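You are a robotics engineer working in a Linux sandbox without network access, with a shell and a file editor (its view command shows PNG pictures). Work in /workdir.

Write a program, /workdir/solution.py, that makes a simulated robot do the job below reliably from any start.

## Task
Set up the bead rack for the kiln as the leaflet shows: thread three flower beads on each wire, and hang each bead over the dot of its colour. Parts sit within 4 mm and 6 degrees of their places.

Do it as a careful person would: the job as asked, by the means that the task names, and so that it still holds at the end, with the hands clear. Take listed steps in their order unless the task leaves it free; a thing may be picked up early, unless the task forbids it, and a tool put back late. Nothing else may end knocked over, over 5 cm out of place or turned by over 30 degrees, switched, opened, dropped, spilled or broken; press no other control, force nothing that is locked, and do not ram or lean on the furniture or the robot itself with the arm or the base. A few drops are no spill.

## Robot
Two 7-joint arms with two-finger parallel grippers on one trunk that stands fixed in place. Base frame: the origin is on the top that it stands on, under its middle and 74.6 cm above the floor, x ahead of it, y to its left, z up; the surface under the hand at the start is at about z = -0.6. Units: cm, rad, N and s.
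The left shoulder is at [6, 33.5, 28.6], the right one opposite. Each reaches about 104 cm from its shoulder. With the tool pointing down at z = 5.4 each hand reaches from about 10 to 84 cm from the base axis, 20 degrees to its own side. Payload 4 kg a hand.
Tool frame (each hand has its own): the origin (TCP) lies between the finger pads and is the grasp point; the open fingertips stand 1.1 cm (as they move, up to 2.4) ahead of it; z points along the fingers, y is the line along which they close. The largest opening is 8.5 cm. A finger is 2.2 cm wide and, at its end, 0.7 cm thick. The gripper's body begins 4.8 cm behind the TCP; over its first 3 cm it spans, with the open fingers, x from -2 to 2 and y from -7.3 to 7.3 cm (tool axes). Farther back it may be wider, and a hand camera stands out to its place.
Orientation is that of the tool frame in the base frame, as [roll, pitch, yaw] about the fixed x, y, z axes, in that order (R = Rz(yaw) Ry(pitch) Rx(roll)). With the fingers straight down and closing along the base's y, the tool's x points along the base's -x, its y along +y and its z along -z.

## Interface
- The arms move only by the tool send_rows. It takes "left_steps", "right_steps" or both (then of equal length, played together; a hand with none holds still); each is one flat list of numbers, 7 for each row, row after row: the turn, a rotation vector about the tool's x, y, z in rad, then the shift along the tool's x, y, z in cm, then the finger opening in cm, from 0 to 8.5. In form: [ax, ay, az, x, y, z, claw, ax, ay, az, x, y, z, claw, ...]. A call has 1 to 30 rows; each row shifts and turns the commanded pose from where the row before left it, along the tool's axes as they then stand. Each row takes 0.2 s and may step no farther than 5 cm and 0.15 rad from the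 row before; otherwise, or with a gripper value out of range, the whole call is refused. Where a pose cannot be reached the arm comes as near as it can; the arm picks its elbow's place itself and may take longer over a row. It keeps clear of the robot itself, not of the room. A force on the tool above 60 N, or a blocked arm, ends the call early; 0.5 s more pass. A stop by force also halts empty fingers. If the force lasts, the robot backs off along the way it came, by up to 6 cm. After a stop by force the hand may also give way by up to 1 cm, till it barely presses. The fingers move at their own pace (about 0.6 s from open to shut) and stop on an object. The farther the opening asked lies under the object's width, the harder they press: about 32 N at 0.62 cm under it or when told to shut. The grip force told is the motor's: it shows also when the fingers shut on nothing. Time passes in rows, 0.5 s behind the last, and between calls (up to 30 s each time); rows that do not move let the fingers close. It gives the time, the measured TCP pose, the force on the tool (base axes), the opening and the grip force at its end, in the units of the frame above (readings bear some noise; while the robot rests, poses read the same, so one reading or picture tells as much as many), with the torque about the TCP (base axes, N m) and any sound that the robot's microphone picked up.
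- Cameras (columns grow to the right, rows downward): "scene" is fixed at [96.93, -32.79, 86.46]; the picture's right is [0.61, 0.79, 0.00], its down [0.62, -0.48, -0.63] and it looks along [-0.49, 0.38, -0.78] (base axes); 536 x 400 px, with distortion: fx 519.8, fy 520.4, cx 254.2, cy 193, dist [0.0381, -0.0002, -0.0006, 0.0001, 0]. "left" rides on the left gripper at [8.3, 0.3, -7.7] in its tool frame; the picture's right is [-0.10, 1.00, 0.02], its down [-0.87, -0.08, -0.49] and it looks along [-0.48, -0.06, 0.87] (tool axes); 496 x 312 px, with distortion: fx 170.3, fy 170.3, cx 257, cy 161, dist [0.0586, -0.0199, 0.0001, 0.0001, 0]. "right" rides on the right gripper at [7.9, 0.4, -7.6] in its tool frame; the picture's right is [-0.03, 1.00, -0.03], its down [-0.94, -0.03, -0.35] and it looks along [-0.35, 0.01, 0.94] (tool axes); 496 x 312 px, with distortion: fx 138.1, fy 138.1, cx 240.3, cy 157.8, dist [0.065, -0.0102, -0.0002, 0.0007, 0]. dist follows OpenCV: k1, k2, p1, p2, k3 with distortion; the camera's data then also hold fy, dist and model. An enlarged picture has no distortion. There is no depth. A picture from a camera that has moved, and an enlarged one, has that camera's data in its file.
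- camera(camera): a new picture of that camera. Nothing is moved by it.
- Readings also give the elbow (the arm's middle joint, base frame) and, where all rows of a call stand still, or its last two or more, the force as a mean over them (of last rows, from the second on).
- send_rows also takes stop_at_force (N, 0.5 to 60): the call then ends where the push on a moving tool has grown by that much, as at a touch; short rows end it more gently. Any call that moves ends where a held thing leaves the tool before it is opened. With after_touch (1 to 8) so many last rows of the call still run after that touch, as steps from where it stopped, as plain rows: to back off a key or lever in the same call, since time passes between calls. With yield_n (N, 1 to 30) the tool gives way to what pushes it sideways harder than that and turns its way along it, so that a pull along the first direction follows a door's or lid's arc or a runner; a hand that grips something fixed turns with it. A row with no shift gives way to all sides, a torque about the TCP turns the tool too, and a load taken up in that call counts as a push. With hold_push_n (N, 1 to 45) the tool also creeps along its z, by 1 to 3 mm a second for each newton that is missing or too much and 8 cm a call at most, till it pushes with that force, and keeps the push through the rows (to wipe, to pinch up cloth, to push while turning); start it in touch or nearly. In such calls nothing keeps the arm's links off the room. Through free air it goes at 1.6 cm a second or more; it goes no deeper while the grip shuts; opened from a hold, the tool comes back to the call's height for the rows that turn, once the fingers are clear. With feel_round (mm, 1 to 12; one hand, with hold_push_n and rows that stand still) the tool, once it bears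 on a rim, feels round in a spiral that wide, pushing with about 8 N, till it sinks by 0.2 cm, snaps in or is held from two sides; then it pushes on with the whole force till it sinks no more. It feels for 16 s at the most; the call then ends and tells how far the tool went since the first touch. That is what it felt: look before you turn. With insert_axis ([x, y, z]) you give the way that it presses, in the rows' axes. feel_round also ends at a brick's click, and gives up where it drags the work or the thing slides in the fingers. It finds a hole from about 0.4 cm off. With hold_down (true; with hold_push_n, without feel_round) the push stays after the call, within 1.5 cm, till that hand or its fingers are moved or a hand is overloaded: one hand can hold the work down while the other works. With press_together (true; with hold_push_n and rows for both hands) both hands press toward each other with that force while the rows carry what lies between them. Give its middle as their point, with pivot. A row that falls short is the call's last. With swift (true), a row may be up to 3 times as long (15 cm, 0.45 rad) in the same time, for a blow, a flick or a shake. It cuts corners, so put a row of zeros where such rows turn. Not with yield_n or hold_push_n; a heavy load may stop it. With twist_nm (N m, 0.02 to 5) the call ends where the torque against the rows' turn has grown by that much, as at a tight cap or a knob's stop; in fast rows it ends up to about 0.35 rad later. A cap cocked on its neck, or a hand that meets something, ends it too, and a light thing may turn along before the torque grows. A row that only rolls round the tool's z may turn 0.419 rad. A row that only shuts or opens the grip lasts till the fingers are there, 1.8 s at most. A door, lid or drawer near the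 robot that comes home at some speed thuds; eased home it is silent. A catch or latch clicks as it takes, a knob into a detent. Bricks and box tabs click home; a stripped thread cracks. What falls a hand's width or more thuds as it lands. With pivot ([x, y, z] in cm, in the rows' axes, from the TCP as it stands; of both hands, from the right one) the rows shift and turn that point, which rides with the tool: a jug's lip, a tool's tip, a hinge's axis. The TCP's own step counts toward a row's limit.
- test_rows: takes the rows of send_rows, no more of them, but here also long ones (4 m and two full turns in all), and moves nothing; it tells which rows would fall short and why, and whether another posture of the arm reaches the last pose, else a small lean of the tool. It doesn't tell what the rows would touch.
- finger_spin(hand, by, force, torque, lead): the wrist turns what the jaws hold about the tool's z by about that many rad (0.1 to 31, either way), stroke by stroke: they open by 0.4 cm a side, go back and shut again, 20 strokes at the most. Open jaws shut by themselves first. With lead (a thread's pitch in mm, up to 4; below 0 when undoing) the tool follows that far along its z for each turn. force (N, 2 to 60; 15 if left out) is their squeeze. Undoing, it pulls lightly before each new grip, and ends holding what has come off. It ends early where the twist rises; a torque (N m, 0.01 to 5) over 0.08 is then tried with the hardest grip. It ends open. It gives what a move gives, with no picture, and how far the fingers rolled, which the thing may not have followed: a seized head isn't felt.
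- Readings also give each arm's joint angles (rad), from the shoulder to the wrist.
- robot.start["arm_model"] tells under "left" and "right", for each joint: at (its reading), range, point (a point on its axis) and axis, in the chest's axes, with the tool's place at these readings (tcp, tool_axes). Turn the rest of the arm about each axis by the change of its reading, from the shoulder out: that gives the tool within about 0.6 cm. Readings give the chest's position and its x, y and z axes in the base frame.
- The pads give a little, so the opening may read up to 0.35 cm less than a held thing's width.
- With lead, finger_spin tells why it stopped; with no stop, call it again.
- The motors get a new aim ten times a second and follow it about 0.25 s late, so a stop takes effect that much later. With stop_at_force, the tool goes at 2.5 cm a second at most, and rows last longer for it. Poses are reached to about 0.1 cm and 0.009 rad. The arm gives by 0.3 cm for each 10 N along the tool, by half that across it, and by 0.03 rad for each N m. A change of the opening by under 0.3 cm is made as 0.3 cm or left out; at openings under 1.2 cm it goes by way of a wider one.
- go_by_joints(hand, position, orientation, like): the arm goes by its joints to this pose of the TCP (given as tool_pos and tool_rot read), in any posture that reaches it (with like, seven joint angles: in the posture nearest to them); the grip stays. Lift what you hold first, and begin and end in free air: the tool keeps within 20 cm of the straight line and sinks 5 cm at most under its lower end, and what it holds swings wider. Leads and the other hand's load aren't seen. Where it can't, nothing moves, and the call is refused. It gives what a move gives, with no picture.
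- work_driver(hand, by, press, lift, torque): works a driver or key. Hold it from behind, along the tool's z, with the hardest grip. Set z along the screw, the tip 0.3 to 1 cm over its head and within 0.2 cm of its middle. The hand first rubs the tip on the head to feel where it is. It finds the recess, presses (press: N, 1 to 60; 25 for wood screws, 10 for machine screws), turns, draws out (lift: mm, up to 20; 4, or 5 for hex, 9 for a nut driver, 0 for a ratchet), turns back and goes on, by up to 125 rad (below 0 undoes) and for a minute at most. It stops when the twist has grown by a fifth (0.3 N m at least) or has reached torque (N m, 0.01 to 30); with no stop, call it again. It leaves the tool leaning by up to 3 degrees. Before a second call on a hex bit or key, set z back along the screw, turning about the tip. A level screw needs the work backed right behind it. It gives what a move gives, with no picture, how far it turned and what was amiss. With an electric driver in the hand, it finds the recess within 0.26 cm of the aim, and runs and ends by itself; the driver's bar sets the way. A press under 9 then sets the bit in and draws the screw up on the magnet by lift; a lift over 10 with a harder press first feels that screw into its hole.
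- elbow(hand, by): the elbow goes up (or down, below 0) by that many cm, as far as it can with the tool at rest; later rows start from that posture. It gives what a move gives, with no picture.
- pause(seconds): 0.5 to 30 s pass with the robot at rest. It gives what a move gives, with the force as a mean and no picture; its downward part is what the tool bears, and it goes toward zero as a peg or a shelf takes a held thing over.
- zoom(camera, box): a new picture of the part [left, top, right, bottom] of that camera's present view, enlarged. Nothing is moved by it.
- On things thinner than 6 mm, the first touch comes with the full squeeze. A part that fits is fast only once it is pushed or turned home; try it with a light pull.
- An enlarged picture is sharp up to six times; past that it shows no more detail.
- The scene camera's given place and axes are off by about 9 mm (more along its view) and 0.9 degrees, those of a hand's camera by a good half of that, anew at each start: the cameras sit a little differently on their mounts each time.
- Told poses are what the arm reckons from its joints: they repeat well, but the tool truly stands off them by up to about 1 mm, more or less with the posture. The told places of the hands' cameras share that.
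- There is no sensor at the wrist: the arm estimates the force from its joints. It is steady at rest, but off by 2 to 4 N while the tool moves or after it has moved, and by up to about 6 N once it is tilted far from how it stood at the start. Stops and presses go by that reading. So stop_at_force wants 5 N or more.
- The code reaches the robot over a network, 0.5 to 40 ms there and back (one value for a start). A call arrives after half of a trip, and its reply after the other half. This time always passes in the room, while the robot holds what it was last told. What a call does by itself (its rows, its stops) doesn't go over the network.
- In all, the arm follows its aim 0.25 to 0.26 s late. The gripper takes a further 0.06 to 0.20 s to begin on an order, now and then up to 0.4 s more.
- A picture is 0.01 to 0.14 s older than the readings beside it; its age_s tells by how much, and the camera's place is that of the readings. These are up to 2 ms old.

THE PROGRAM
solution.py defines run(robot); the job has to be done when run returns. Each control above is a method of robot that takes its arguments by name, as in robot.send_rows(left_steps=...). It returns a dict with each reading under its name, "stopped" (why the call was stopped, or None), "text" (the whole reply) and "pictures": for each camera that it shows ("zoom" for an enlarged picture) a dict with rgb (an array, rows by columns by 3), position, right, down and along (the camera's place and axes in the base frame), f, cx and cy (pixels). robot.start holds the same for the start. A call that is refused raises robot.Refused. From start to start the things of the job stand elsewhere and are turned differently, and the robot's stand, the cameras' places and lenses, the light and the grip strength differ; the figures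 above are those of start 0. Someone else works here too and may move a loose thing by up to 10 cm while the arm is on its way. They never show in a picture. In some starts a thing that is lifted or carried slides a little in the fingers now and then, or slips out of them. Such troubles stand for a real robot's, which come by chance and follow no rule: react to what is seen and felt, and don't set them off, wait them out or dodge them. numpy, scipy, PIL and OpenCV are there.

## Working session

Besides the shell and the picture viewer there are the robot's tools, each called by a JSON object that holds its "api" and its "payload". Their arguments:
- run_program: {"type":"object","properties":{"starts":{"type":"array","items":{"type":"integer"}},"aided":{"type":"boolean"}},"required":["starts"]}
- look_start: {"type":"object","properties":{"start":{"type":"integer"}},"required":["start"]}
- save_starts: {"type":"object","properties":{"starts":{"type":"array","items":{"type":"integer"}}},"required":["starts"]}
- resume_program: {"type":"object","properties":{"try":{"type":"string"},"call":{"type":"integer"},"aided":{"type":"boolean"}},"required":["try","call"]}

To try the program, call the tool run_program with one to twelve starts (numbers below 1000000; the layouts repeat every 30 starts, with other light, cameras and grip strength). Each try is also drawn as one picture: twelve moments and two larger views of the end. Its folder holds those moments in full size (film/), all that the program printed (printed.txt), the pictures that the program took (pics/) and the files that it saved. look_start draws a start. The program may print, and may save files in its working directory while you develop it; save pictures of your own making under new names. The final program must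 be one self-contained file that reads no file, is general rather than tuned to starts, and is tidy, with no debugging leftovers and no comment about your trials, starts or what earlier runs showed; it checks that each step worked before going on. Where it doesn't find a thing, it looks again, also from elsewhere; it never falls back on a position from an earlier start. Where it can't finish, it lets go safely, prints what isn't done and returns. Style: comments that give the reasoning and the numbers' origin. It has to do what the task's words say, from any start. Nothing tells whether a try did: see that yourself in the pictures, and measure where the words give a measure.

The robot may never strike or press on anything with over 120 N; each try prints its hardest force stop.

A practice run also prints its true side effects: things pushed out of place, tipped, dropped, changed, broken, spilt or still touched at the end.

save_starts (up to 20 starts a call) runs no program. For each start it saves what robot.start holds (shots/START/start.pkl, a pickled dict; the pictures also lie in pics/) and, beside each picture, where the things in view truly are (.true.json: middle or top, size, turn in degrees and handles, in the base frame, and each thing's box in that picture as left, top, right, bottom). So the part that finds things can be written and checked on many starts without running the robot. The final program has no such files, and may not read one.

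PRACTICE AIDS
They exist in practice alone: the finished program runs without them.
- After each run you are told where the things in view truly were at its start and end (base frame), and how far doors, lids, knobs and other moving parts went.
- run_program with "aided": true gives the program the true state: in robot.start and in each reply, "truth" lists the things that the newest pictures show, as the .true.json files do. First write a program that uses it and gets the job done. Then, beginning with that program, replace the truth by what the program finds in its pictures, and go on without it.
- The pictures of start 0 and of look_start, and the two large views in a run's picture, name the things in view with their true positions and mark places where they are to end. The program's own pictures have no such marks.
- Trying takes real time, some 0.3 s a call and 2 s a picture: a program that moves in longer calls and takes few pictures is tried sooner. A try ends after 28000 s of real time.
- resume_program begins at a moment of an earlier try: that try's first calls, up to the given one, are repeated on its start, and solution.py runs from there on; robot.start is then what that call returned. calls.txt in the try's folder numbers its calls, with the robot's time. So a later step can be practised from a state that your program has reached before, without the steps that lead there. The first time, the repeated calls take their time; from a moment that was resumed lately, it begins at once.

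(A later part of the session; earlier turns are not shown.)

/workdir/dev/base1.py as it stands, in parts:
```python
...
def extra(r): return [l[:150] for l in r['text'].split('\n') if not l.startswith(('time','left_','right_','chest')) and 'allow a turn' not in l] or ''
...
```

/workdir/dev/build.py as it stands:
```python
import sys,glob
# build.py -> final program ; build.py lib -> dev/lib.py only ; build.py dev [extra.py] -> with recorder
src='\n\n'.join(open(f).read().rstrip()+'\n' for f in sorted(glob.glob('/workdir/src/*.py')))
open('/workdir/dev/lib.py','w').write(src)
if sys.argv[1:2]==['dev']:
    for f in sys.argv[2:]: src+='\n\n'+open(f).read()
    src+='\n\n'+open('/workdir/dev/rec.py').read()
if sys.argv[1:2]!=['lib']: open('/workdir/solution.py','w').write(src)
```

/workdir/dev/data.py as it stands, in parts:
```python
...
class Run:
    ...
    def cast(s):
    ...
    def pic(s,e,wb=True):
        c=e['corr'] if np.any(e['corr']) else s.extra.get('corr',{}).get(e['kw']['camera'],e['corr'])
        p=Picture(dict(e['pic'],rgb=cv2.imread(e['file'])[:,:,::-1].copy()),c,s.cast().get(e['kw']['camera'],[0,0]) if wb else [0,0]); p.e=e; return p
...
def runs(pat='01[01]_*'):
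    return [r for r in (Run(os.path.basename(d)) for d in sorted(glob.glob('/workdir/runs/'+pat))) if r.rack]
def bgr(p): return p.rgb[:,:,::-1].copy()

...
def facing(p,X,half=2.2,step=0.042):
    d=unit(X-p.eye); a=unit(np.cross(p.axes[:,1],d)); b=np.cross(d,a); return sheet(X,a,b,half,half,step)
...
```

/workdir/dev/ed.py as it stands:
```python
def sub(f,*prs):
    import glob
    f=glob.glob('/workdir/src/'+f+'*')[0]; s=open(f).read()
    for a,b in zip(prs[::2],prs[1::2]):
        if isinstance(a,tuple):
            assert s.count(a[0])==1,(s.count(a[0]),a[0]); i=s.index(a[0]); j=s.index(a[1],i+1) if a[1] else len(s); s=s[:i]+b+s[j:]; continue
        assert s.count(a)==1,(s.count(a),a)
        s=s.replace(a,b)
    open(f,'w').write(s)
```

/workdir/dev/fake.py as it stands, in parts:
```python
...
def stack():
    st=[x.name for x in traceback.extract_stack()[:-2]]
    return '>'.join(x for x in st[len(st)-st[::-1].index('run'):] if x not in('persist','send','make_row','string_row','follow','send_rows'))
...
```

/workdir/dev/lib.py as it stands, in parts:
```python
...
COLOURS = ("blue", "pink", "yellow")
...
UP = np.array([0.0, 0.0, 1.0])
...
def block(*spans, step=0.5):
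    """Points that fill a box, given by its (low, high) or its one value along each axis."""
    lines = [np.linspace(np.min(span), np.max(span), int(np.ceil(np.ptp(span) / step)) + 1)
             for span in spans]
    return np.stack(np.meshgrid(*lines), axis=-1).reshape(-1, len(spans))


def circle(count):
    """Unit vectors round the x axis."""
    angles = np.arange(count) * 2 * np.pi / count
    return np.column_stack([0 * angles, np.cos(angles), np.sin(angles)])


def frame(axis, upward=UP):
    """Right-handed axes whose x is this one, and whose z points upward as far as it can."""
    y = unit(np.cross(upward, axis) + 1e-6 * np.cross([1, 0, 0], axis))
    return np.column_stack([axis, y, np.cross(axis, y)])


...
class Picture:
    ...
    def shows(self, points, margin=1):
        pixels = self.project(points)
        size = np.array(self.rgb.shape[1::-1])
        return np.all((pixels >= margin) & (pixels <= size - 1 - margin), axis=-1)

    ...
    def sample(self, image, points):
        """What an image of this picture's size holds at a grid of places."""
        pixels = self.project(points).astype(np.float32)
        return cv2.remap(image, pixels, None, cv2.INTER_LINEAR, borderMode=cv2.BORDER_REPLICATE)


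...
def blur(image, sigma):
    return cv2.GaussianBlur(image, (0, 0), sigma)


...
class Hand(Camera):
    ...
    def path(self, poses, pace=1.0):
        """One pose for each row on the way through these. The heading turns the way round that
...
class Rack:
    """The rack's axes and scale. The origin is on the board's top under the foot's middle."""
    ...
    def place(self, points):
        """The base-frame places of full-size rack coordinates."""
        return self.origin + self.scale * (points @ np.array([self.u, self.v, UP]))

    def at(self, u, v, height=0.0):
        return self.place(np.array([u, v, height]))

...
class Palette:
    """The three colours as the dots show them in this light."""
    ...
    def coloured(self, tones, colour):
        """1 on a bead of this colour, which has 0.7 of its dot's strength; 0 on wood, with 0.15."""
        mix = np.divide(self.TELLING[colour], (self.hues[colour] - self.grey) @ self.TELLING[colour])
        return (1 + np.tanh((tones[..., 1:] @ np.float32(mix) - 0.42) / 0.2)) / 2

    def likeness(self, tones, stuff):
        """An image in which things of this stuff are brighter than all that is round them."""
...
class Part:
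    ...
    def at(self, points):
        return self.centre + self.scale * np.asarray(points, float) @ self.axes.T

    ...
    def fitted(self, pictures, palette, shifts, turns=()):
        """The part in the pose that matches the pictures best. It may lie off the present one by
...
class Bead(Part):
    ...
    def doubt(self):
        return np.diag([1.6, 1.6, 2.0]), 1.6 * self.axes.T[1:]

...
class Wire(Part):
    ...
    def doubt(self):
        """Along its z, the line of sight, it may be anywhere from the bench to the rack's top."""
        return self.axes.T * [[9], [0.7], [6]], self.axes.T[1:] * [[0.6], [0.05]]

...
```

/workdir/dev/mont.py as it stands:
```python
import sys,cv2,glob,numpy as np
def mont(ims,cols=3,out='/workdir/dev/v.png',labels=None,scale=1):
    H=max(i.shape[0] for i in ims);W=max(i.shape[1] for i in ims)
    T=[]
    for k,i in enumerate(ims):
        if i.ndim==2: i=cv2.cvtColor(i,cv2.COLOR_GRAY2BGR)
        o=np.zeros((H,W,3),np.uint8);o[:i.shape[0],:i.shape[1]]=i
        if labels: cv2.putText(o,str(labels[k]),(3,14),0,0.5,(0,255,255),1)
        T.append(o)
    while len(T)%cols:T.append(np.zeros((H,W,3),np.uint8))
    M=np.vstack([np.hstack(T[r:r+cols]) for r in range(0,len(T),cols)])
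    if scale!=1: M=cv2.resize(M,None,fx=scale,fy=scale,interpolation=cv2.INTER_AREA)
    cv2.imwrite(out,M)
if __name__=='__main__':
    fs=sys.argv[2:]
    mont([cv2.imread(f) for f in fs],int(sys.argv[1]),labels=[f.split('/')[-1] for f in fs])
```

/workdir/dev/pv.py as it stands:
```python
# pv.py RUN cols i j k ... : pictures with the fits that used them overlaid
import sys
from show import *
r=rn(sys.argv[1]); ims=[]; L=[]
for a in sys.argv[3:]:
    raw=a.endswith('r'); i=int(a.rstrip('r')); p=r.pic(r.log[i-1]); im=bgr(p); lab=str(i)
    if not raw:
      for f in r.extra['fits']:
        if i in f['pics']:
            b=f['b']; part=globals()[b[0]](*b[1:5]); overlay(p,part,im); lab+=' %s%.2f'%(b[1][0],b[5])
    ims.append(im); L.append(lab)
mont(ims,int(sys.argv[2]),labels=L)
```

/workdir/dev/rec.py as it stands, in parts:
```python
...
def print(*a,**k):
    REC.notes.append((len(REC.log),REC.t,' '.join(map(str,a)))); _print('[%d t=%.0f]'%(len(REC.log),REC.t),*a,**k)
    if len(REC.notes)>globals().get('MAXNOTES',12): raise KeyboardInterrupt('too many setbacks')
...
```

```bash
cd /workdir && python3 dev/show.py 79 110 1170 | grep -E "fit Bead pink|\*\*\*" | cut -c1-120 | awk '{$1="";$2="";print}' | head -70; python3 dev/pv.py 79 3 338 341 347 351 352 353
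```

```text
  pink [ 58.57 -24.38 0.82] -> [ 58.77 -24.63 1.16] ax [ 0.05 -0.01 1. ] m0.99 [137, 140]
  pink [ 58.77 -24.63 1.1 ] -> [ 58.77 -24.64 1.1 ] ax [0. 0. 1.] m0.99 [137, 140]
  pink [ 48.67 -25.62 0.82] -> [ 48.87 -25.86 1.18] ax [0.01 0. 1. ] m0.99 [143, 146]
  pink [ 48.87 -25.86 1.1 ] -> [ 48.86 -25.86 1.1 ] ax [0. 0. 1.] m0.99 [143, 146]
  pink [34.63 -1.76 0.82] -> [33.73 -1.64 -0.31] ax [-0.58 -0.8 0.14] m0.39 [179, 182]
  pink [33.73 -1.64 -0.31] -> [33.76 -1.67 -0.5 ] ax [-0.62 -0.78 0.05] m0.36 [179, 182, 185]
  pink [35. 3.72 0.82] -> [34.35 5.28 0.08] ax [ 0.15 -0.47 0.87] m0.56 [190, 193]
  pink [34.35 5.28 0.08] -> [33.96 5.15 -1.17] ax [-0.04 -0.24 0.97] m0.51 [190, 193, 196]
  pink [34.24 -6.12 0.82] -> [33.7 -6.49 1.19] ax [-1. 0.07 -0.03] m0.37 [201, 204]
  pink [33.7 -6.49 1.19] -> [33.28 -7.2 0.81] ax [-0.94 0.05 0.35] m0.35 [201, 204, 207]
  pink [34.09 -9.12 0.82] -> [33.74 -9.34 0.95] ax [-1. 0.09 -0.04] m0.40 [210, 213]
  pink [33.74 -9.34 0.95] -> [33.64 -9.41 0.7 ] ax [-0.99 0.09 -0.11] m0.39 [210, 213, 218]
  pink [35.21 6.09 0.82] -> [34.38 5.45 0.1 ] ax [ 0.08 -0.5 0.86] m0.52 [223, 226]
  pink [34.38 5.45 0.1 ] -> [33.87 5.15 -1.35] ax [ 0.01 -0.3 0.95] m0.47 [223, 226, 229]
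  pink [ 33.86 -13.12 0.82] -> [ 32.87 -13.83 2.82] ax [ 1. -0.06 -0.03] m0.50 [234, 237]
  pink [ 32.87 -13.83 2.82] -> [ 32.94 -14.81 0.83] ax [ 0.94 -0.06 -0.35] m0.48 [234, 237, 240]
  pink [35.46 8.83 0.82] -> [35.2 7.24 1.38] ax [-1. 0.09 -0.01] m0.38 [245, 248]
  pink [35.2 7.24 1.38] -> [35.04 6.91 1.15] ax [-0.99 0.08 -0.13] m0.40 [245, 248, 251]
  pink [35.54 11.08 0.82] -> [35.33 10.16 -0.14] ax [-0.98 0.08 0.16] m0.33 [254, 257]
  pink [ 33.64 -15.48 0.82] -> [ 32.72 -16.32 2.8 ] ax [-1. 0.05 0.06] m0.57 [262, 265]
  pink [ 32.72 -16.32 2.8 ] -> [ 32.78 -17.39 0.8 ] ax [-0.94 0.08 0.34] m0.47 [262, 265, 268]
  pink [34.94 15.53 0.82] -> [35.96 14.67 1.22] ax [-0.98 0.09 0.15] m0.42 [271, 274]
  pink [35.96 14.67 1.22] -> [35.57 13.37 -0.76] ax [-0.99 0.09 0.08] m0.33 [271, 274, 277]
  pink [34.39 2.52 0.82] -> [34.21 3.94 -0.38] ax [ 0.07 -1. 0.03] m0.51 [291, 294]
  pink [34.21 3.94 -0.38] -> [33.98 4.67 -1.02] ax [ 0.24 -0.52 -0.82] m0.50 [291, 294, 297]
  pink [ 33.44 -12.2 0.82] -> [ 32.85 -13.79 0.72] ax [-0.97 0.06 0.24] m0.46 [302, 305]
  pink [ 32.85 -13.79 0.72] -> [ 32.83 -14.29 0.67] ax [-0.97 0.01 0.24] m0.43 [302, 305, 308]
  pink [ 32.9 -19.56 0.82] -> [ 32.51 -20.89 -0.34] ax [0.98 0.11 0.13] m0.49 [311, 314]
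  pink [ 32.51 -20.89 -0.34] -> [ 32.64 -20.74 0.08] ax [ 0.97 -0.1 -0.24] m0.39 [311, 314, 317]
  pink [ 33.22 -14.56 0.82] -> [ 32.54 -16.1 -1.17] ax [-1. 0.05 -0.03] m0.43 [320, 323]
  pink [ 32.54 -16.1 -1.17] -> [ 32.92 -17.2 0.32] ax [-1. 0.06 0.04] m0.48 [320, 323, 326]
  pink [33.62 -8.83 0.82] -> [ 33.07 -10.41 0.71] ax [-0.95 0.03 0.32] m0.40 [329, 332]
  pink [ 33.07 -10.41 0.71] -> [ 32.83 -10.4 -0.76] ax [-1. 0.07 0.02] m0.41 [329, 332, 335]
  pink [ 33.11 -17.19 0.82] -> [ 32.58 -17.35 0.26] ax [ 1. -0.07 -0.03] m0.43 [338, 341]
  pink [ 32.58 -17.35 0.26] -> [ 32.49 -18.95 0.18] ax [ 1. -0.07 -0.04] m0.46 [338, 341, 344]
  the left hand did not get there (stopped in row 9 (left hand): the force on the tool passed its limit at
  pink [34.63 -1.76 0.82] -> [33.66 -2.13 -0.49] ax [-0.32 0.88 0.35] m0.37 [357, 360]
  pink [35.13 3.71 0.82] -> [34.38 5.31 -0.03] ax [ 0.03 -0.52 0.85] m0.56 [365, 368]
  pink [34.38 5.31 -0.03] -> [33.98 5.34 -1.09] ax [ 0.01 -0.41 0.91] m0.50 [365, 368, 371]
  pink [34.34 -6.38 0.82] -> [33.92 -7.24 2.15] ax [-1. 0.06 0.03] m0.44 [376, 379]
  pink [33.92 -7.24 2.15] -> [33.09 -8.29 0.16] ax [-0.97 0.06 0.22] m0.35 [376, 379, 382]
  pink [35.2 5.97 0.82] -> [34.35 5.35 0.03] ax [ 0.1 -0.44 0.89] m0.50 [387, 390]
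  pink [34.35 5.35 0.03] -> [34.13 5.26 -1.01] ax [ 0.09 -0.29 0.95] m0.47 [387, 390, 393]
  pink [34.13 -8.75 0.82] -> [32.92 -8.79 -0.54] ax [-0.99 0.06 0.16] m0.42 [398, 401]
  pink [32.92 -8.79 -0.54] -> [ 32.78 -10.39 -1.19] ax [-1. 0.03 0.08] m0.42 [398, 401, 404]
  pink [34.42 -4.13 0.82] -> [34.22 -3.03 0.91] ax [-0.99 0.13 -0.04] m0.37 [407, 410]
  pink [ 33.99 -11.62 0.82] -> [ 32.95 -12.19 1.29] ax [-0.98 0.07 0.2 ] m0.46 [413, 416]
  pink [ 32.95 -12.19 1.29] -> [ 32.97 -12.66 0.66] ax [-0.96 0.05 0.27] m0.42 [413, 416, 419]
  pink [35.18 15.38 0.82] -> [35.74 14.45 0.04] ax [-0.99 0.09 0.1 ] m0.35 [422, 425]
  pink [35.59 10.2 0.82] -> [35.59 11.68 1.12] ax [ 0.99 -0.1 -0.02] m0.41 [430, 433]
  pink [35.59 11.68 1.12] -> [35.62 11.92 1.19] ax [ 1. -0.09 0. ] m0.41 [430, 433, 436]
  pink [ 33.77 -14.11 0.82] -> [ 32.82 -15.03 2.73] ax [-1. 0.07 0.06] m0.57 [441, 444]
  pink [ 32.82 -15.03 2.73] -> [ 32.9 -15.76 0.73] ax [-0.94 0.05 0.34] m0.47 [441, 444, 447]
  pink [ 33.54 -16.6 0.82] -> [ 32.67 -18.2 -0.26] ax [-0.95 0.12 0.29] m0.56 [450, 453]
  pink [ 32.67 -18.2 -0.26] -> [ 32.66 -18.28 -0.16] ax [-0.94 -0.09 0.34] m0.53 [450, 453, 456]
  pink [23.3 6.16 0.82] -> [24.65 6.66 1.44] ax [0.08 0.14 0.99] m0.12 [464, 467]
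  pink [33.68 -6.7 0.82] -> [33.25 -8.22 0.78] ax [-0.95 0.01 0.31] m0.42 [472, 475]
  pink [33.25 -8.22 0.78] -> [32.97 -8.19 -0.8 ] ax [-1. 0.06 0.04] m0.40 [472, 475, 478]
  pink [33.42 -9.56 0.82] -> [32.89 -9.9 -0.72] ax [-1. 0.08 0.04] m0.43 [481, 484]
  pink [32.89 -9.9 -0.72] -> [ 32.86 -10.36 -1.24] ax [-0.99 0.12 -0. ] m0.44 [481, 484, 487]
  pink [33.88 -3.08 0.82] -> [33.81 -2.4 -0.59] ax [-0.75 0.18 0.63] m0.37 [490, 493]
  pink [34.52 2.51 0.82] -> [34.23 3.89 -0.23] ax [ 0.15 -0.99 -0.05] m0.51 [504, 507]
  pink [34.23 3.89 -0.23] -> [34.29 4.55 -0.45] ax [-0.01 -0.67 -0.75] m0.47 [504, 507, 510]
  pink [ 33.41 -12.45 0.82] -> [ 32.85 -13.11 -1.17] ax [0.98 0. 0.17] m0.43 [515, 520]
  pink [ 32.85 -13.11 -1.17] -> [ 32.79 -13.1 -0.83] ax [ 0.99 -0.08 -0.07] m0.44 [515, 520, 523]
  pink [ 33.2 -14.81 0.82] -> [ 32.7 -16.41 0.5 ] ax [-0.98 0.03 0.2 ] m0.50 [526, 529]
  pink [ 32.7 -16.41 0.5 ] -> [ 32.68 -16.56 0.39] ax [-0.98 0.02 0.2 ] m0.45 [526, 529, 532]
  pink [33.64 -8.58 0.82] -> [33.64 -9.65 0.87] ax [ 0.99 -0.09 0.06] m0.41 [535, 538]
  pink [33.64 -9.65 0.87] -> [33.63 -9.09 0.74] ax [ 0.99 -0.09 0.12] m0.37 [535, 538, 541]
  pink [ 33.08 -17.56 0.82] -> [ 32.66 -19.14 -0.3 ] ax [ 0.96 -0.26 0.1 ] m0.44 [544, 547]
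```

View /workdir/dev/v.png

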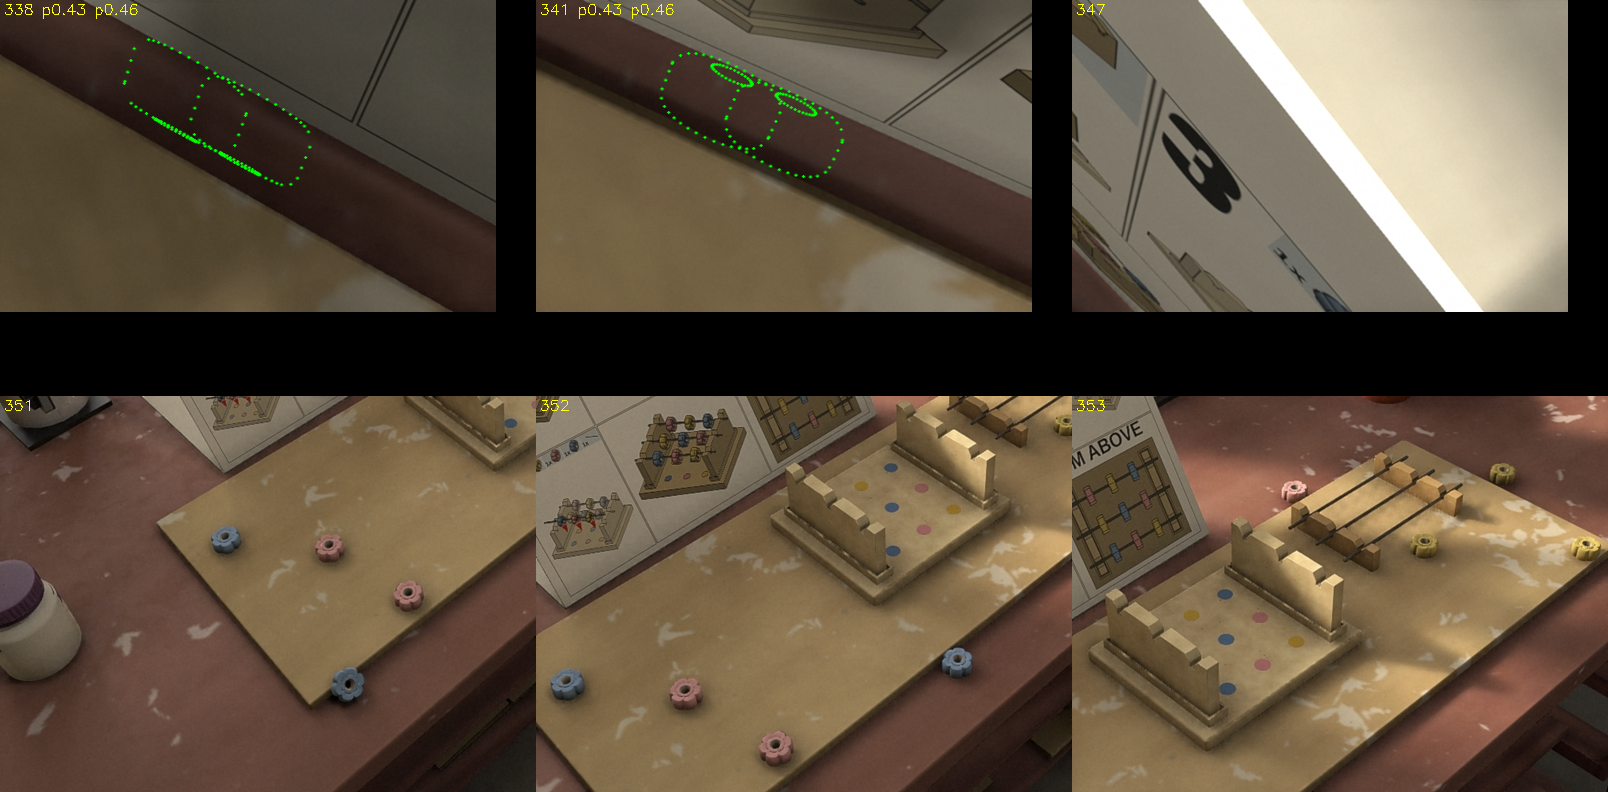

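```bash
cd /workdir && python3 dev/show.py 79 550 1170 | grep -E "fit Bead pink|\*\*\*" | cut -c1-120 | awk '{$1="";$2="";print}' | grep -vE "m0\.[0-5].*, " | head -30; cd dev; python3 spotcheck.py 021_start79 | cut -c1-150 | head -12; cat > t.py <<'E'
from data import *
np.set_printoptions(precision=2,suppress=True,linewidth=200)
r=Run('021_start79'); r.cast(); X=np.array([35.8,27,0.]); ims=[]
for e in r.z:
    p=r.pic(e)
    if p.shows(X,15) and p.focal/np.linalg.norm(p.eye-X)>7 and len(ims)<21 and (e['kw']['camera']!='scene' or e['i'] in(353,354)):
        g=facing(p,X,4,0.04); t=p.sample(p.tones,g); L=r.pal.likeness(t,'pink')
        im=np.vstack([p.sample(bgr(p),g),np.dstack([np.clip(r.pal.coloured(t,'pink')*255,0,255)]*3).astype(np.uint8),np.dstack([np.clip(L*70,0,255)]*3).astype(np.uint8)]); cv2.putText(im,'%d%s'%(e['i'],e['kw']['camera'][0]),(3,14),0,.5,(0,255,0)); ims.append(im)
cv2.imwrite('v.png',np.hstack(ims[:7])); print(len(ims),r.pal.hues,r.cast())
E
python3 t.py
```

```text
  pink [ 32.75 -22.55 0.82] -> [ 32.34 -22.66 0.15] ax [-0.98 0.02 0.22] m0.60 [564, 567]
  pink [ 33.03 -18.06 0.82] -> [ 33.17 -19.13 2.61] ax [-0.95 0.07 0.31] m0.67 [624, 627]
  pink [ 48.86 -25.86 1.1 ] -> [ 48.77 -25.87 1.1 ] ax [0. 0. 1.] m1.00 [691]
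  pink [57.63 11.3 23.79] -> [57.69 11.3 23.79] ax [-0.07 -0.5 0.87] m0.91 [697]
  pink [58.36 16.98 13.75] -> [58.32 16.8 13.72] ax [-0.06 -0.45 0.89] m0.90 [702]
  pink [ 58.77 -24.64 1.1 ] -> [ 58.87 -24.67 1.1 ] ax [0. 0. 1.] m1.00 [792]
  pink [57.72 11.14 23.93] -> [57.82 11.08 23.9 ] ax [-0.06 -0.5 0.86] m0.87 [798]
  pink [58.56 18.25 11.52] -> [58.56 18.16 11.57] ax [-0.05 -0.44 0.9 ] m0.87 [803]
  pink [ 33.17 -19.13 2.61] -> [ 33.89 -19.46 2.61] ax [-0.95 0.07 0.31] m0.33 [912]
  a bead is not where it was.
  pink [ 33.17 -19.13 2.61] -> [ 33.73 -19.28 3.75] ax [-0.96 0.07 0.29] m0.80 [916, 919]
  pink [ 33.73 -19.28 3.75] -> [ 34.31 -19.52 3.75] ax [-0.96 0.07 0.29] m0.26 [925]
  a bead is not where it was.
  pink [ 33.73 -19.28 3.75] -> [ 33.76 -19.43 3.82] ax [-0.95 0.07 0.29] m0.81 [929, 932]
  pink [ 33.76 -19.43 3.82] -> [ 34.35 -19.85 3.82] ax [-0.95 0.07 0.29] m0.27 [935]
  the fingers did not close on a bead.
  pink [ 33.02 -18.19 0.82] -> [ 32.67 -18.96 2.82] ax [-0.98 0.05 0.18] m0.62 [1148, 1151]
  pink [ 32.94 -20.44 0.82] -> [ 32.4 -22.02 -0.23] ax [-0.96 0.07 0.27] m0.64 [1157, 1160]
  pink [ 32.4 -22.02 -0.23] -> [ 32.18 -22.56 -0.23] ax [-0.96 0.07 0.27] m0.31 [1163]
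  a bead is not where it was.
79 117 s 8/9 n=21 y.80 y.78 p.78 p.78 y.76 b.72 b.71 b.66 !p.56 !p.53 !p.43 !p.43 !p.39 !y.37
79 280 l 0/0 n=1 !y.27
79 283 l 1/1 n=1 b.63
79 288 r 2/2 n=14 p.74 b.71 !p.55 !p.42 !y.39 !p.38 !p.38 !p.37 !p.35 !p.35 !p.33 !p.31 !b.30 !p.24
79 459 l 0/0 n=8 !y.50 !y.44 !p.38 !y.34 !y.28 !p.28 !p.22 !p.22
79 496 l 1/1 n=1 b.63
79 501 r 2/2 n=15 p.75 b.71 !p.61 !p.43 !y.40 !p.38 !p.38 !p.37 !p.36 !p.32 !p.31 !b.31 !p.30 !p.30
79 593 r 3/3 n=3 p.72 p.70 b.70
79 598 l 1/2 n=2 y.75 !p.21
79 614 l 1/1 n=2 y.78 !y.26
79 619 r 1/1 n=6 b.63 !p.41 !p.40 !p.37 !p.29 !p.24
79 1026 r 0/0 n=15 !p.82 !p.57 !p.44 !y.39 !p.39 !p.38 !p.38 !p.36 !p.34 !p.34 !p.30 !p.29 !p.28 !b.26
12 {'blue': array([-0.33, -0.67]), 'pink': array([ 0.26, -0.14]), 'yellow': array([0.07, 0.55])} {'left': array([0.07, 0.15]), 'right': array([0.06, 0.13]), 'scene': array([0.1 , 0.19])}
```

View /workdir/dev/v.png

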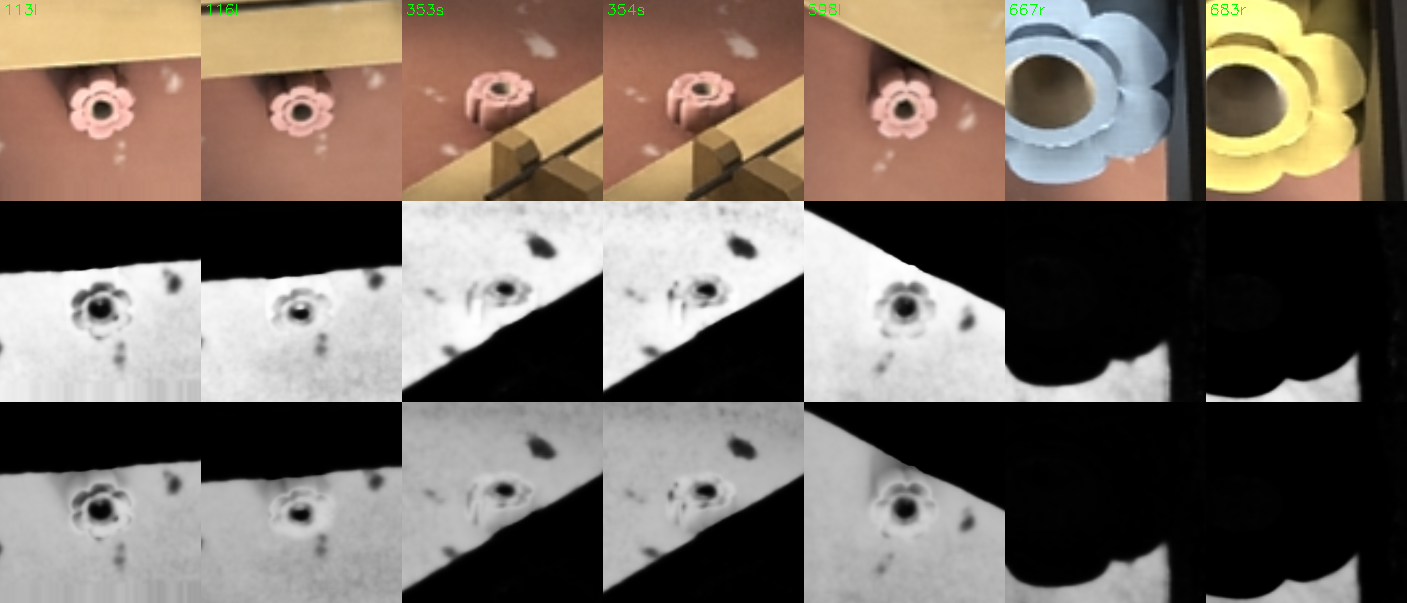

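```bash
cd /workdir/dev; cat > t.py <<'E'
import os; os.environ['OMP_NUM_THREADS']='1'
from data import *
import lib
from multiprocessing import Pool
def one(name):
    r=Run(name); C=r.cast(); out=[]
    for f in r.extra['fits']:
        if f['b'][0]=='Bead' and f['stack'][-1] in('settled','take') and f['b'][5]>.85 and abs(f['b'][4][2,0])>.99:
            b=Bead(*f['b'][1:5])
            for i in f['pics']:
                e=r.log[i-1]; p=r.pic(e); g=b.at(np.stack([rr*circle(36)+.66*b.AXIS for rr in(.95,1.05)]))
                rgb=p.sample(p.rgb.astype(np.float32),g).reshape(-1,3); k=np.argsort(rgb.sum(1))[30:65]
                out.append((name,e['kw']['camera'],b.stuff,rgb[k].mean(0),C[e['kw']['camera']],r.pal.hues[b.stuff]-r.pal.grey))
    return out
names=[os.path.basename(d) for p in('019','02') for d in sorted(glob.glob('/workdir/runs/%s*'%p))]
with Pool(2) as P: O=sum(P.map(one,names),[])
pickle.dump(O,open('/tmp/tops.pkl','wb'))
E
python3 t.py; cat > t2.py <<'E'
import pickle,numpy as np
from lib import *
O=pickle.load(open('/tmp/tops.pkl','rb')); M=np.float32([[0.3, 1, 0.5], [0.55, -1, 0.5], [0.15, 0, -1]])
for nm,f in(('log',lambda v:np.log(v+6)),*[('k%.1f p%d'%(k,p),lambda v,k=k,p=p:np.log(v+6)+k*(v/255)**p) for k,p in((.3,8),(.3,4),(.5,6),(.5,10))]):
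  print(nm)
  for c in COLOURS:
    S=[o for o in O if o[2]==c]; T=np.array(Palette.TELLING[c]); mx=np.array([o[3].max() for o in S]); d=np.array([((f(o[3])@M)[1:]-o[4])@T/(o[5]@T) for o in S])
    print('  ',c[:4],' '.join('%d:%.2f/%.2f(%d)'%(a,np.min(d[k]),np.median(d[k]),k.sum()) for a,b in zip((0,100,140,170,200,220,235,245),(100,140,170,200,220,235,245,256)) if (k:=(mx>=a)&(mx<b)).any()))
E
python3 t2.py
```

```text
log
   blue 0:0.71/0.72(2) 100:0.67/0.76(72) 140:0.62/0.74(142) 170:0.61/0.73(110) 200:0.58/0.70(28) 220:0.59/0.61(7) 235:0.61/0.69(3) 245:0.55/0.58(10)
   pink 0:0.76/0.82(6) 100:0.73/0.80(31) 140:0.70/0.76(123) 170:0.69/0.74(157) 200:0.68/0.74(57) 220:0.68/0.75(29) 235:0.64/0.74(12) 245:0.23/0.56(25)
   yell 0:0.80/0.80(1) 100:0.64/0.74(35) 140:0.60/0.75(120) 170:0.62/0.76(311) 200:0.60/0.75(100) 220:0.62/0.74(26) 235:0.63/0.73(17) 245:0.44/0.70(17)
k0.3 p8
   blue 0:0.71/0.72(2) 100:0.68/0.76(72) 140:0.63/0.75(142) 170:0.63/0.75(110) 200:0.68/0.73(28) 220:0.70/0.75(7) 235:0.79/0.80(3) 245:0.82/0.87(10)
   pink 0:0.76/0.82(6) 100:0.74/0.80(31) 140:0.71/0.78(123) 170:0.74/0.80(157) 200:0.78/0.89(57) 220:0.85/1.02(29) 235:1.07/1.19(12) 245:0.46/1.11(25)
   yell 0:0.80/0.80(1) 100:0.64/0.74(35) 140:0.60/0.75(120) 170:0.61/0.76(311) 200:0.57/0.72(100) 220:0.55/0.61(26) 235:0.49/0.60(17) 245:0.32/0.78(17)
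k0.3 p4
   blue 0:0.72/0.73(2) 100:0.69/0.77(72) 140:0.66/0.78(142) 170:0.68/0.80(110) 200:0.74/0.79(28) 220:0.77/0.82(7) 235:0.83/0.85(3) 245:0.84/0.88(10)
   pink 0:0.77/0.83(6) 100:0.78/0.84(31) 140:0.76/0.84(123) 170:0.82/0.90(157) 200:0.87/1.00(57) 220:0.93/1.08(29) 235:1.02/1.17(12) 245:0.36/0.98(25)
   yell 0:0.80/0.80(1) 100:0.65/0.74(35) 140:0.61/0.77(120) 170:0.61/0.80(311) 200:0.60/0.79(100) 220:0.59/0.69(26) 235:0.61/0.74(17) 245:0.53/0.92(17)
k0.5 p6
   blue 0:0.71/0.73(2) 100:0.68/0.76(72) 140:0.65/0.77(142) 170:0.66/0.79(110) 200:0.76/0.81(28) 220:0.83/0.87(7) 235:0.90/0.97(3) 245:0.97/1.08(10)
   pink 0:0.76/0.82(6) 100:0.76/0.82(31) 140:0.74/0.82(123) 170:0.81/0.90(157) 200:0.92/1.07(57) 220:1.04/1.26(29) 235:1.35/1.50(12) 245:0.53/1.41(25)
   yell 0:0.80/0.80(1) 100:0.64/0.74(35) 140:0.60/0.75(120) 170:0.56/0.78(311) 200:0.51/0.73(100) 220:0.49/0.57(26) 235:0.43/0.60(17) 245:0.20/0.95(17)
k0.5 p10
   blue 0:0.71/0.72(2) 100:0.68/0.76(72) 140:0.63/0.75(142) 170:0.62/0.74(110) 200:0.69/0.73(28) 220:0.72/0.79(7) 235:0.82/0.88(3) 245:0.90/1.00(10)
   pink 0:0.76/0.82(6) 100:0.74/0.80(31) 140:0.71/0.77(123) 170:0.73/0.79(157) 200:0.80/0.91(57) 220:0.90/1.10(29) 235:1.33/1.40(12) 245:0.69/1.44(25)
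   yell 0:0.80/0.80(1) 100:0.64/0.74(35) 140:0.60/0.75(120) 170:0.60/0.75(311) 200:0.53/0.70(100) 220:0.49/0.55(26) 235:0.31/0.47(17) 245:0.00/0.70(17)
```

```bash
cd /workdir/dev; cat > t2.py <<'E'
import pickle,numpy as np
from data import *
np.set_printoptions(precision=2,suppress=True,linewidth=200)
O=pickle.load(open('/tmp/tops.pkl','rb'))
for c in COLOURS: print(c,[(o[0][9:]+o[1][0],o[3].round().astype(int).tolist()) for o in sorted(O,key=lambda o:-o[3].sum()) if o[2]==c][:5])
r=Run('021_start79'); r.cast(); b=Bead('pink',.929,np.array([35.8,27,0.]),frame(UP))
for i in (113,116,353,598):
    p=r.pic(r.log[i-1]); f=lambda R,h:p.sample(p.rgb.astype(np.float32),b.at(np.stack([rr*circle(36)+h*b.AXIS for rr in R]))).reshape(-1,3)
    print(i,np.percentile(f((.95,1.05),.66),70,axis=0),np.median(f((2.2,2.5),-.7),0))
for r in runs('019*')+runs('02*'):
    r.cast(); board=Rack(*r.extra['board']); e=[e for e in r.z if 'sweeps' in e['stack']][:4]; T=[]
    for x in e:
        p=r.pic(x); g=board.place(np.vstack([block((-50,-44),(-12,18),-1.2),block((44,50),(-12,18),-1.2),block((-40,40),(18.5,20),-1.2)])); T.append(p.sample(p.tones,g[None])[0][p.shows(g)])
    t=np.median(np.vstack(T),0); c=[float(r.pal.coloured(t,c)) for c in COLOURS]
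    if max(c)>.15: k=COLOURS[np.argmax(c)]; print(r.name[9:],int(r.name[9:])%30,k,'%.2f'%max(c),t,'bead',.74*(r.pal.hues[k]-r.pal.grey))
E
python3 t2.py
```

```text
blue [('97l', [193, 235, 254]), ('97r', [193, 226, 249]), ('97r', [193, 226, 249]), ('97l', [188, 228, 252]), ('97l', [184, 224, 249])]
pink [('97l', [255, 243, 244]), ('97l', [255, 239, 240]), ('97r', [255, 230, 231]), ('97l', [255, 229, 230]), ('97r', [254, 230, 230])]
yellow [('97l', [255, 255, 182]), ('97l', [255, 255, 172]), ('97l', [254, 254, 166]), ('97l', [254, 254, 165]), ('97r', [254, 253, 160])]
113 [254.78 209.24 196.64] [177.5  122.93 103.14]
116 [241.98 190.99 179.48] [177.54 131.14 111.57]
353 [240.7  184.93 170.19] [166.92 114.43  87.97]
598 [242.93 193.65 181.46] [163.74 113.54  94.17]
15 15 pink 0.54 [4.84 0.22 0.2 ] bead [0.22 0.02]
16 16 yellow 0.42 [4.47 0.22 0.54] bead [0.09 0.59]
18 18 yellow 0.95 [4.38 0.05 0.51] bead [0.08 0.57]
2 2 yellow 1.00 [4.35 0.12 0.77] bead [0.09 0.59]
20 20 yellow 0.32 [4.37 0.13 0.39] bead [0.12 0.62]
22 22 pink 0.18 [4.5  0.28 0.35] bead [ 0.27 -0.  ]
3 3 pink 0.17 [4.54 0.25 0.3 ] bead [0.27 0.  ]
60 0 yellow 0.36 [4.49 0.12 0.34] bead [0.11 0.5 ]
61 1 yellow 0.81 [4.64 0.11 0.53] bead [0.09 0.62]
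65 5 yellow 0.28 [4.62 0.11 0.33] bead [0.07 0.52]
66 6 pink 0.81 [4.56 0.31 0.25] bead [0.25 0.01]
67 7 pink 0.36 [4.51 0.26 0.27] bead [0.25 0.  ]
71 11 yellow 0.97 [4.75 0.11 0.75] bead [0.08 0.7 ]
72 12 yellow 0.29 [4.34 0.07 0.31] bead [0.08 0.58]
73 13 pink 0.44 [4.45 0.31 0.35] bead [0.26 0.02]
74 14 yellow 0.40 [4.62 0.15 0.47] bead [0.09 0.62]
77 17 yellow 0.17 [4.07 0.09 0.32] bead [0.07 0.65]
79 19 pink 0.89 [4.4  0.25 0.16] bead [0.22 0.04]
81 21 pink 0.68 [4.47 0.31 0.28] bead [0.26 0.03]
84 24 pink 0.24 [4.38 0.19 0.18] bead [0.24 0.01]
86 26 yellow 0.57 [4.28 0.07 0.38] bead [0.15 0.69]
88 28 yellow 0.18 [4.44 0.18 0.39] bead [0.15 0.59]
89 29 yellow 0.48 [4.51 0.2  0.5 ] bead [0.08 0.51]
90 0 yellow 0.53 [4.52 0.07 0.38] bead [0.11 0.63]
94 4 yellow 0.99 [4.38 0.13 0.73] bead [0.11 0.62]
97 7 pink 0.16 [4.62 0.19 0.22] bead [0.23 0.01]
99 9 pink 0.17 [4.44 0.25 0.33] bead [0.23 0.01]
```

```bash
cd /workdir/dev; cat > bright.py <<'E'
# bright.py : shows likeness for the hardest (brightest / same-hue bench) bead crops; caches crops
import os; os.environ['OMP_NUM_THREADS']='1'
from data import *
from multiprocessing import Pool
def one(name):
    r=Run(name); C=r.cast(); out=[]
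    for f in r.extra['fits']:
        if f['b'][0]=='Bead' and f['stack'][-1]=='inspect' and f['b'][5]>.65 and f['b'][3][2]<2.5:
            b=Bead(*f['b'][1:5]); i=f['pics'][0]; p=r.pic(r.log[i-1]); t=p.sample(p.tones,facing(p,b.centre,1.1,.1)); g=facing(p,b.centre,2.4,.1); o=np.median(p.sample(p.tones,g)[np.linalg.norm(g-b.centre,axis=2)>1.8],0)
            out.append((name,i,f['b'],np.percentile(t[...,0],70),float(r.pal.coloured(o,b.stuff))))
    return out
if not os.path.exists('/tmp/crops.pkl'):
    names=[os.path.basename(d) for p in('019','02') for d in sorted(glob.glob('/workdir/runs/%s*'%p))]
    with Pool(2) as P: pickle.dump(sum(P.map(one,names),[]),open('/tmp/crops.pkl','wb'))
O=pickle.load(open('/tmp/crops.pkl','rb')); S=[]
for c,n in zip(COLOURS,(1,3,2)): S+=sorted([o for o in O if o[2][1]==c],key=lambda o:-o[3])[:n]
S+=sorted([o for o in O if o[4]>.6],key=lambda o:-o[3])[:4]
S.append(('021_start79',598,('Bead','pink',.929,np.array([35.8,27,0.]),frame(UP),0)))
ims=[]
for o in S:
    r=Run(o[0]); r.cast(); p=r.pic(r.log[o[1]-1]); c=o[2][1]; g=facing(p,o[2][3],2.4,0.034); t=p.sample(p.tones,g); L=r.pal.likeness(t,c)
    im=np.vstack([p.sample(bgr(p),g),np.dstack([np.clip(L*255/r.pal.likeness(np.r_[5.7,r.pal.hues[c]-r.pal.grey],c),0,255)]*3).astype(np.uint8)]); cv2.putText(im,'%s:%d %.2f'%(o[0][9:],o[1],o[2][5]),(3,14),0,.45,(255,0,0)); ims.append(im)
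cv2.imwrite('v.png',np.hstack(ims))
E
python3 bright.py
```

```text
(no output)
```

View /workdir/dev/v.png

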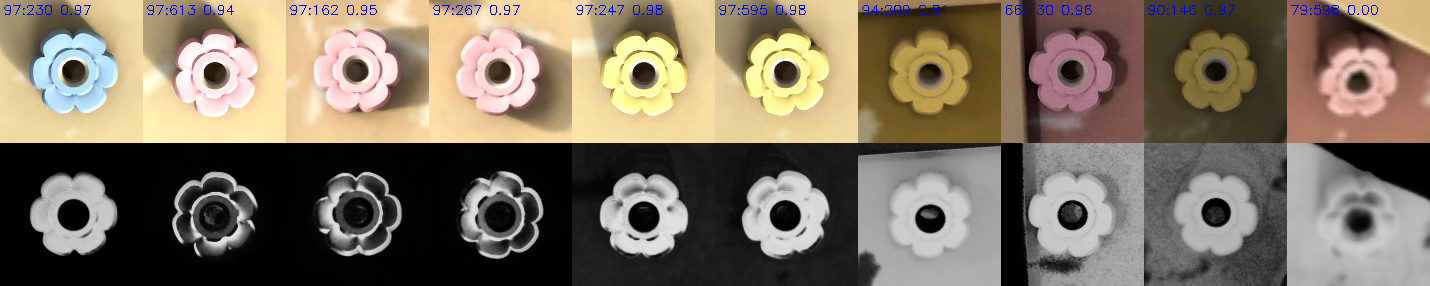

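```bash
cd /workdir/dev; cat > t.py <<'E'
from ed import sub
sub('10',('        # leaves the other two nearly','        self.focal'),'''        # leaves the other two nearly alone. The 6 keeps the grain of dark places small, and a
        # channel that sunlight has driven to its end is taken to be a sixth brighter still.
        mix = np.float32([[0.3, 1, 0.5], [0.55, -1, 0.5], [0.15, 0, -1]])
        rgb = blur(np.float32(self.rgb), 0.7)
        self.tones = (np.log(rgb + 6) + 0.15 * (rgb / 255) ** 50) @ mix - np.float32([0, *cast])
''')
sub('20','''        return (1 + np.tanh((tones[..., 1:] @ np.float32(mix) - 0.42) / 0.2)) / 2''','''        return np.clip((tones[..., 1:] @ np.float32(mix) - 0.2) / 0.35, 0, 1)''',
'''        return (tones[..., 0] - 2) * self''','''        return 1.5 * (tones[..., 0] - 2) * self''')
E
python3 t.py; python3 build.py lib; python3 bright.py; cat > t3.py <<'E'
from data import *
np.set_printoptions(precision=2,suppress=True,linewidth=200)
r=Run('021_start79'); r.cast(); b=Bead('pink',.929,np.array([35.8,27,0.]),frame(UP)); T=np.array([1,-.5]); T=T/((r.pal.hues['pink']-r.pal.grey)@T)
for i in (113,116,353,598):
    p=r.pic(r.log[i-1]); f=lambda R,h:p.sample(p.tones,b.at(np.stack([rr*circle(36)+h*b.AXIS for rr in R]))).reshape(-1,3)
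    a,c=np.median(f((.95,1.05),.66),0),np.median(f((2.2,2.5),-.7),0); print(i,a,a[1:]@T,c,c[1:]@T)
g=b.fitted([r.pic(r.log[i-1]) for i in(113,116,598)],r.pal,*b.doubt()); print(g.centre,g.axis,g.match)
E
python3 t3.py
```

```text
113 [5.39 0.22 0.06] 0.6811097994615986 [4.94 0.27 0.21] 0.6224218804499412
116 [5.26 0.2  0.05] 0.6299262382885541 [5.03 0.22 0.2 ] 0.44001253756763653
353 [5.24 0.18 0.03] 0.583503956655257 [4.87 0.17 0.23] 0.20105584532664933
598 [5.29 0.18 0.04] 0.5844829787825873 [4.87 0.29 0.22] 0.6564091967003518
[35.71 26.96  0.08] [0.13 0.19 0.97] 0.8000532268300459
```

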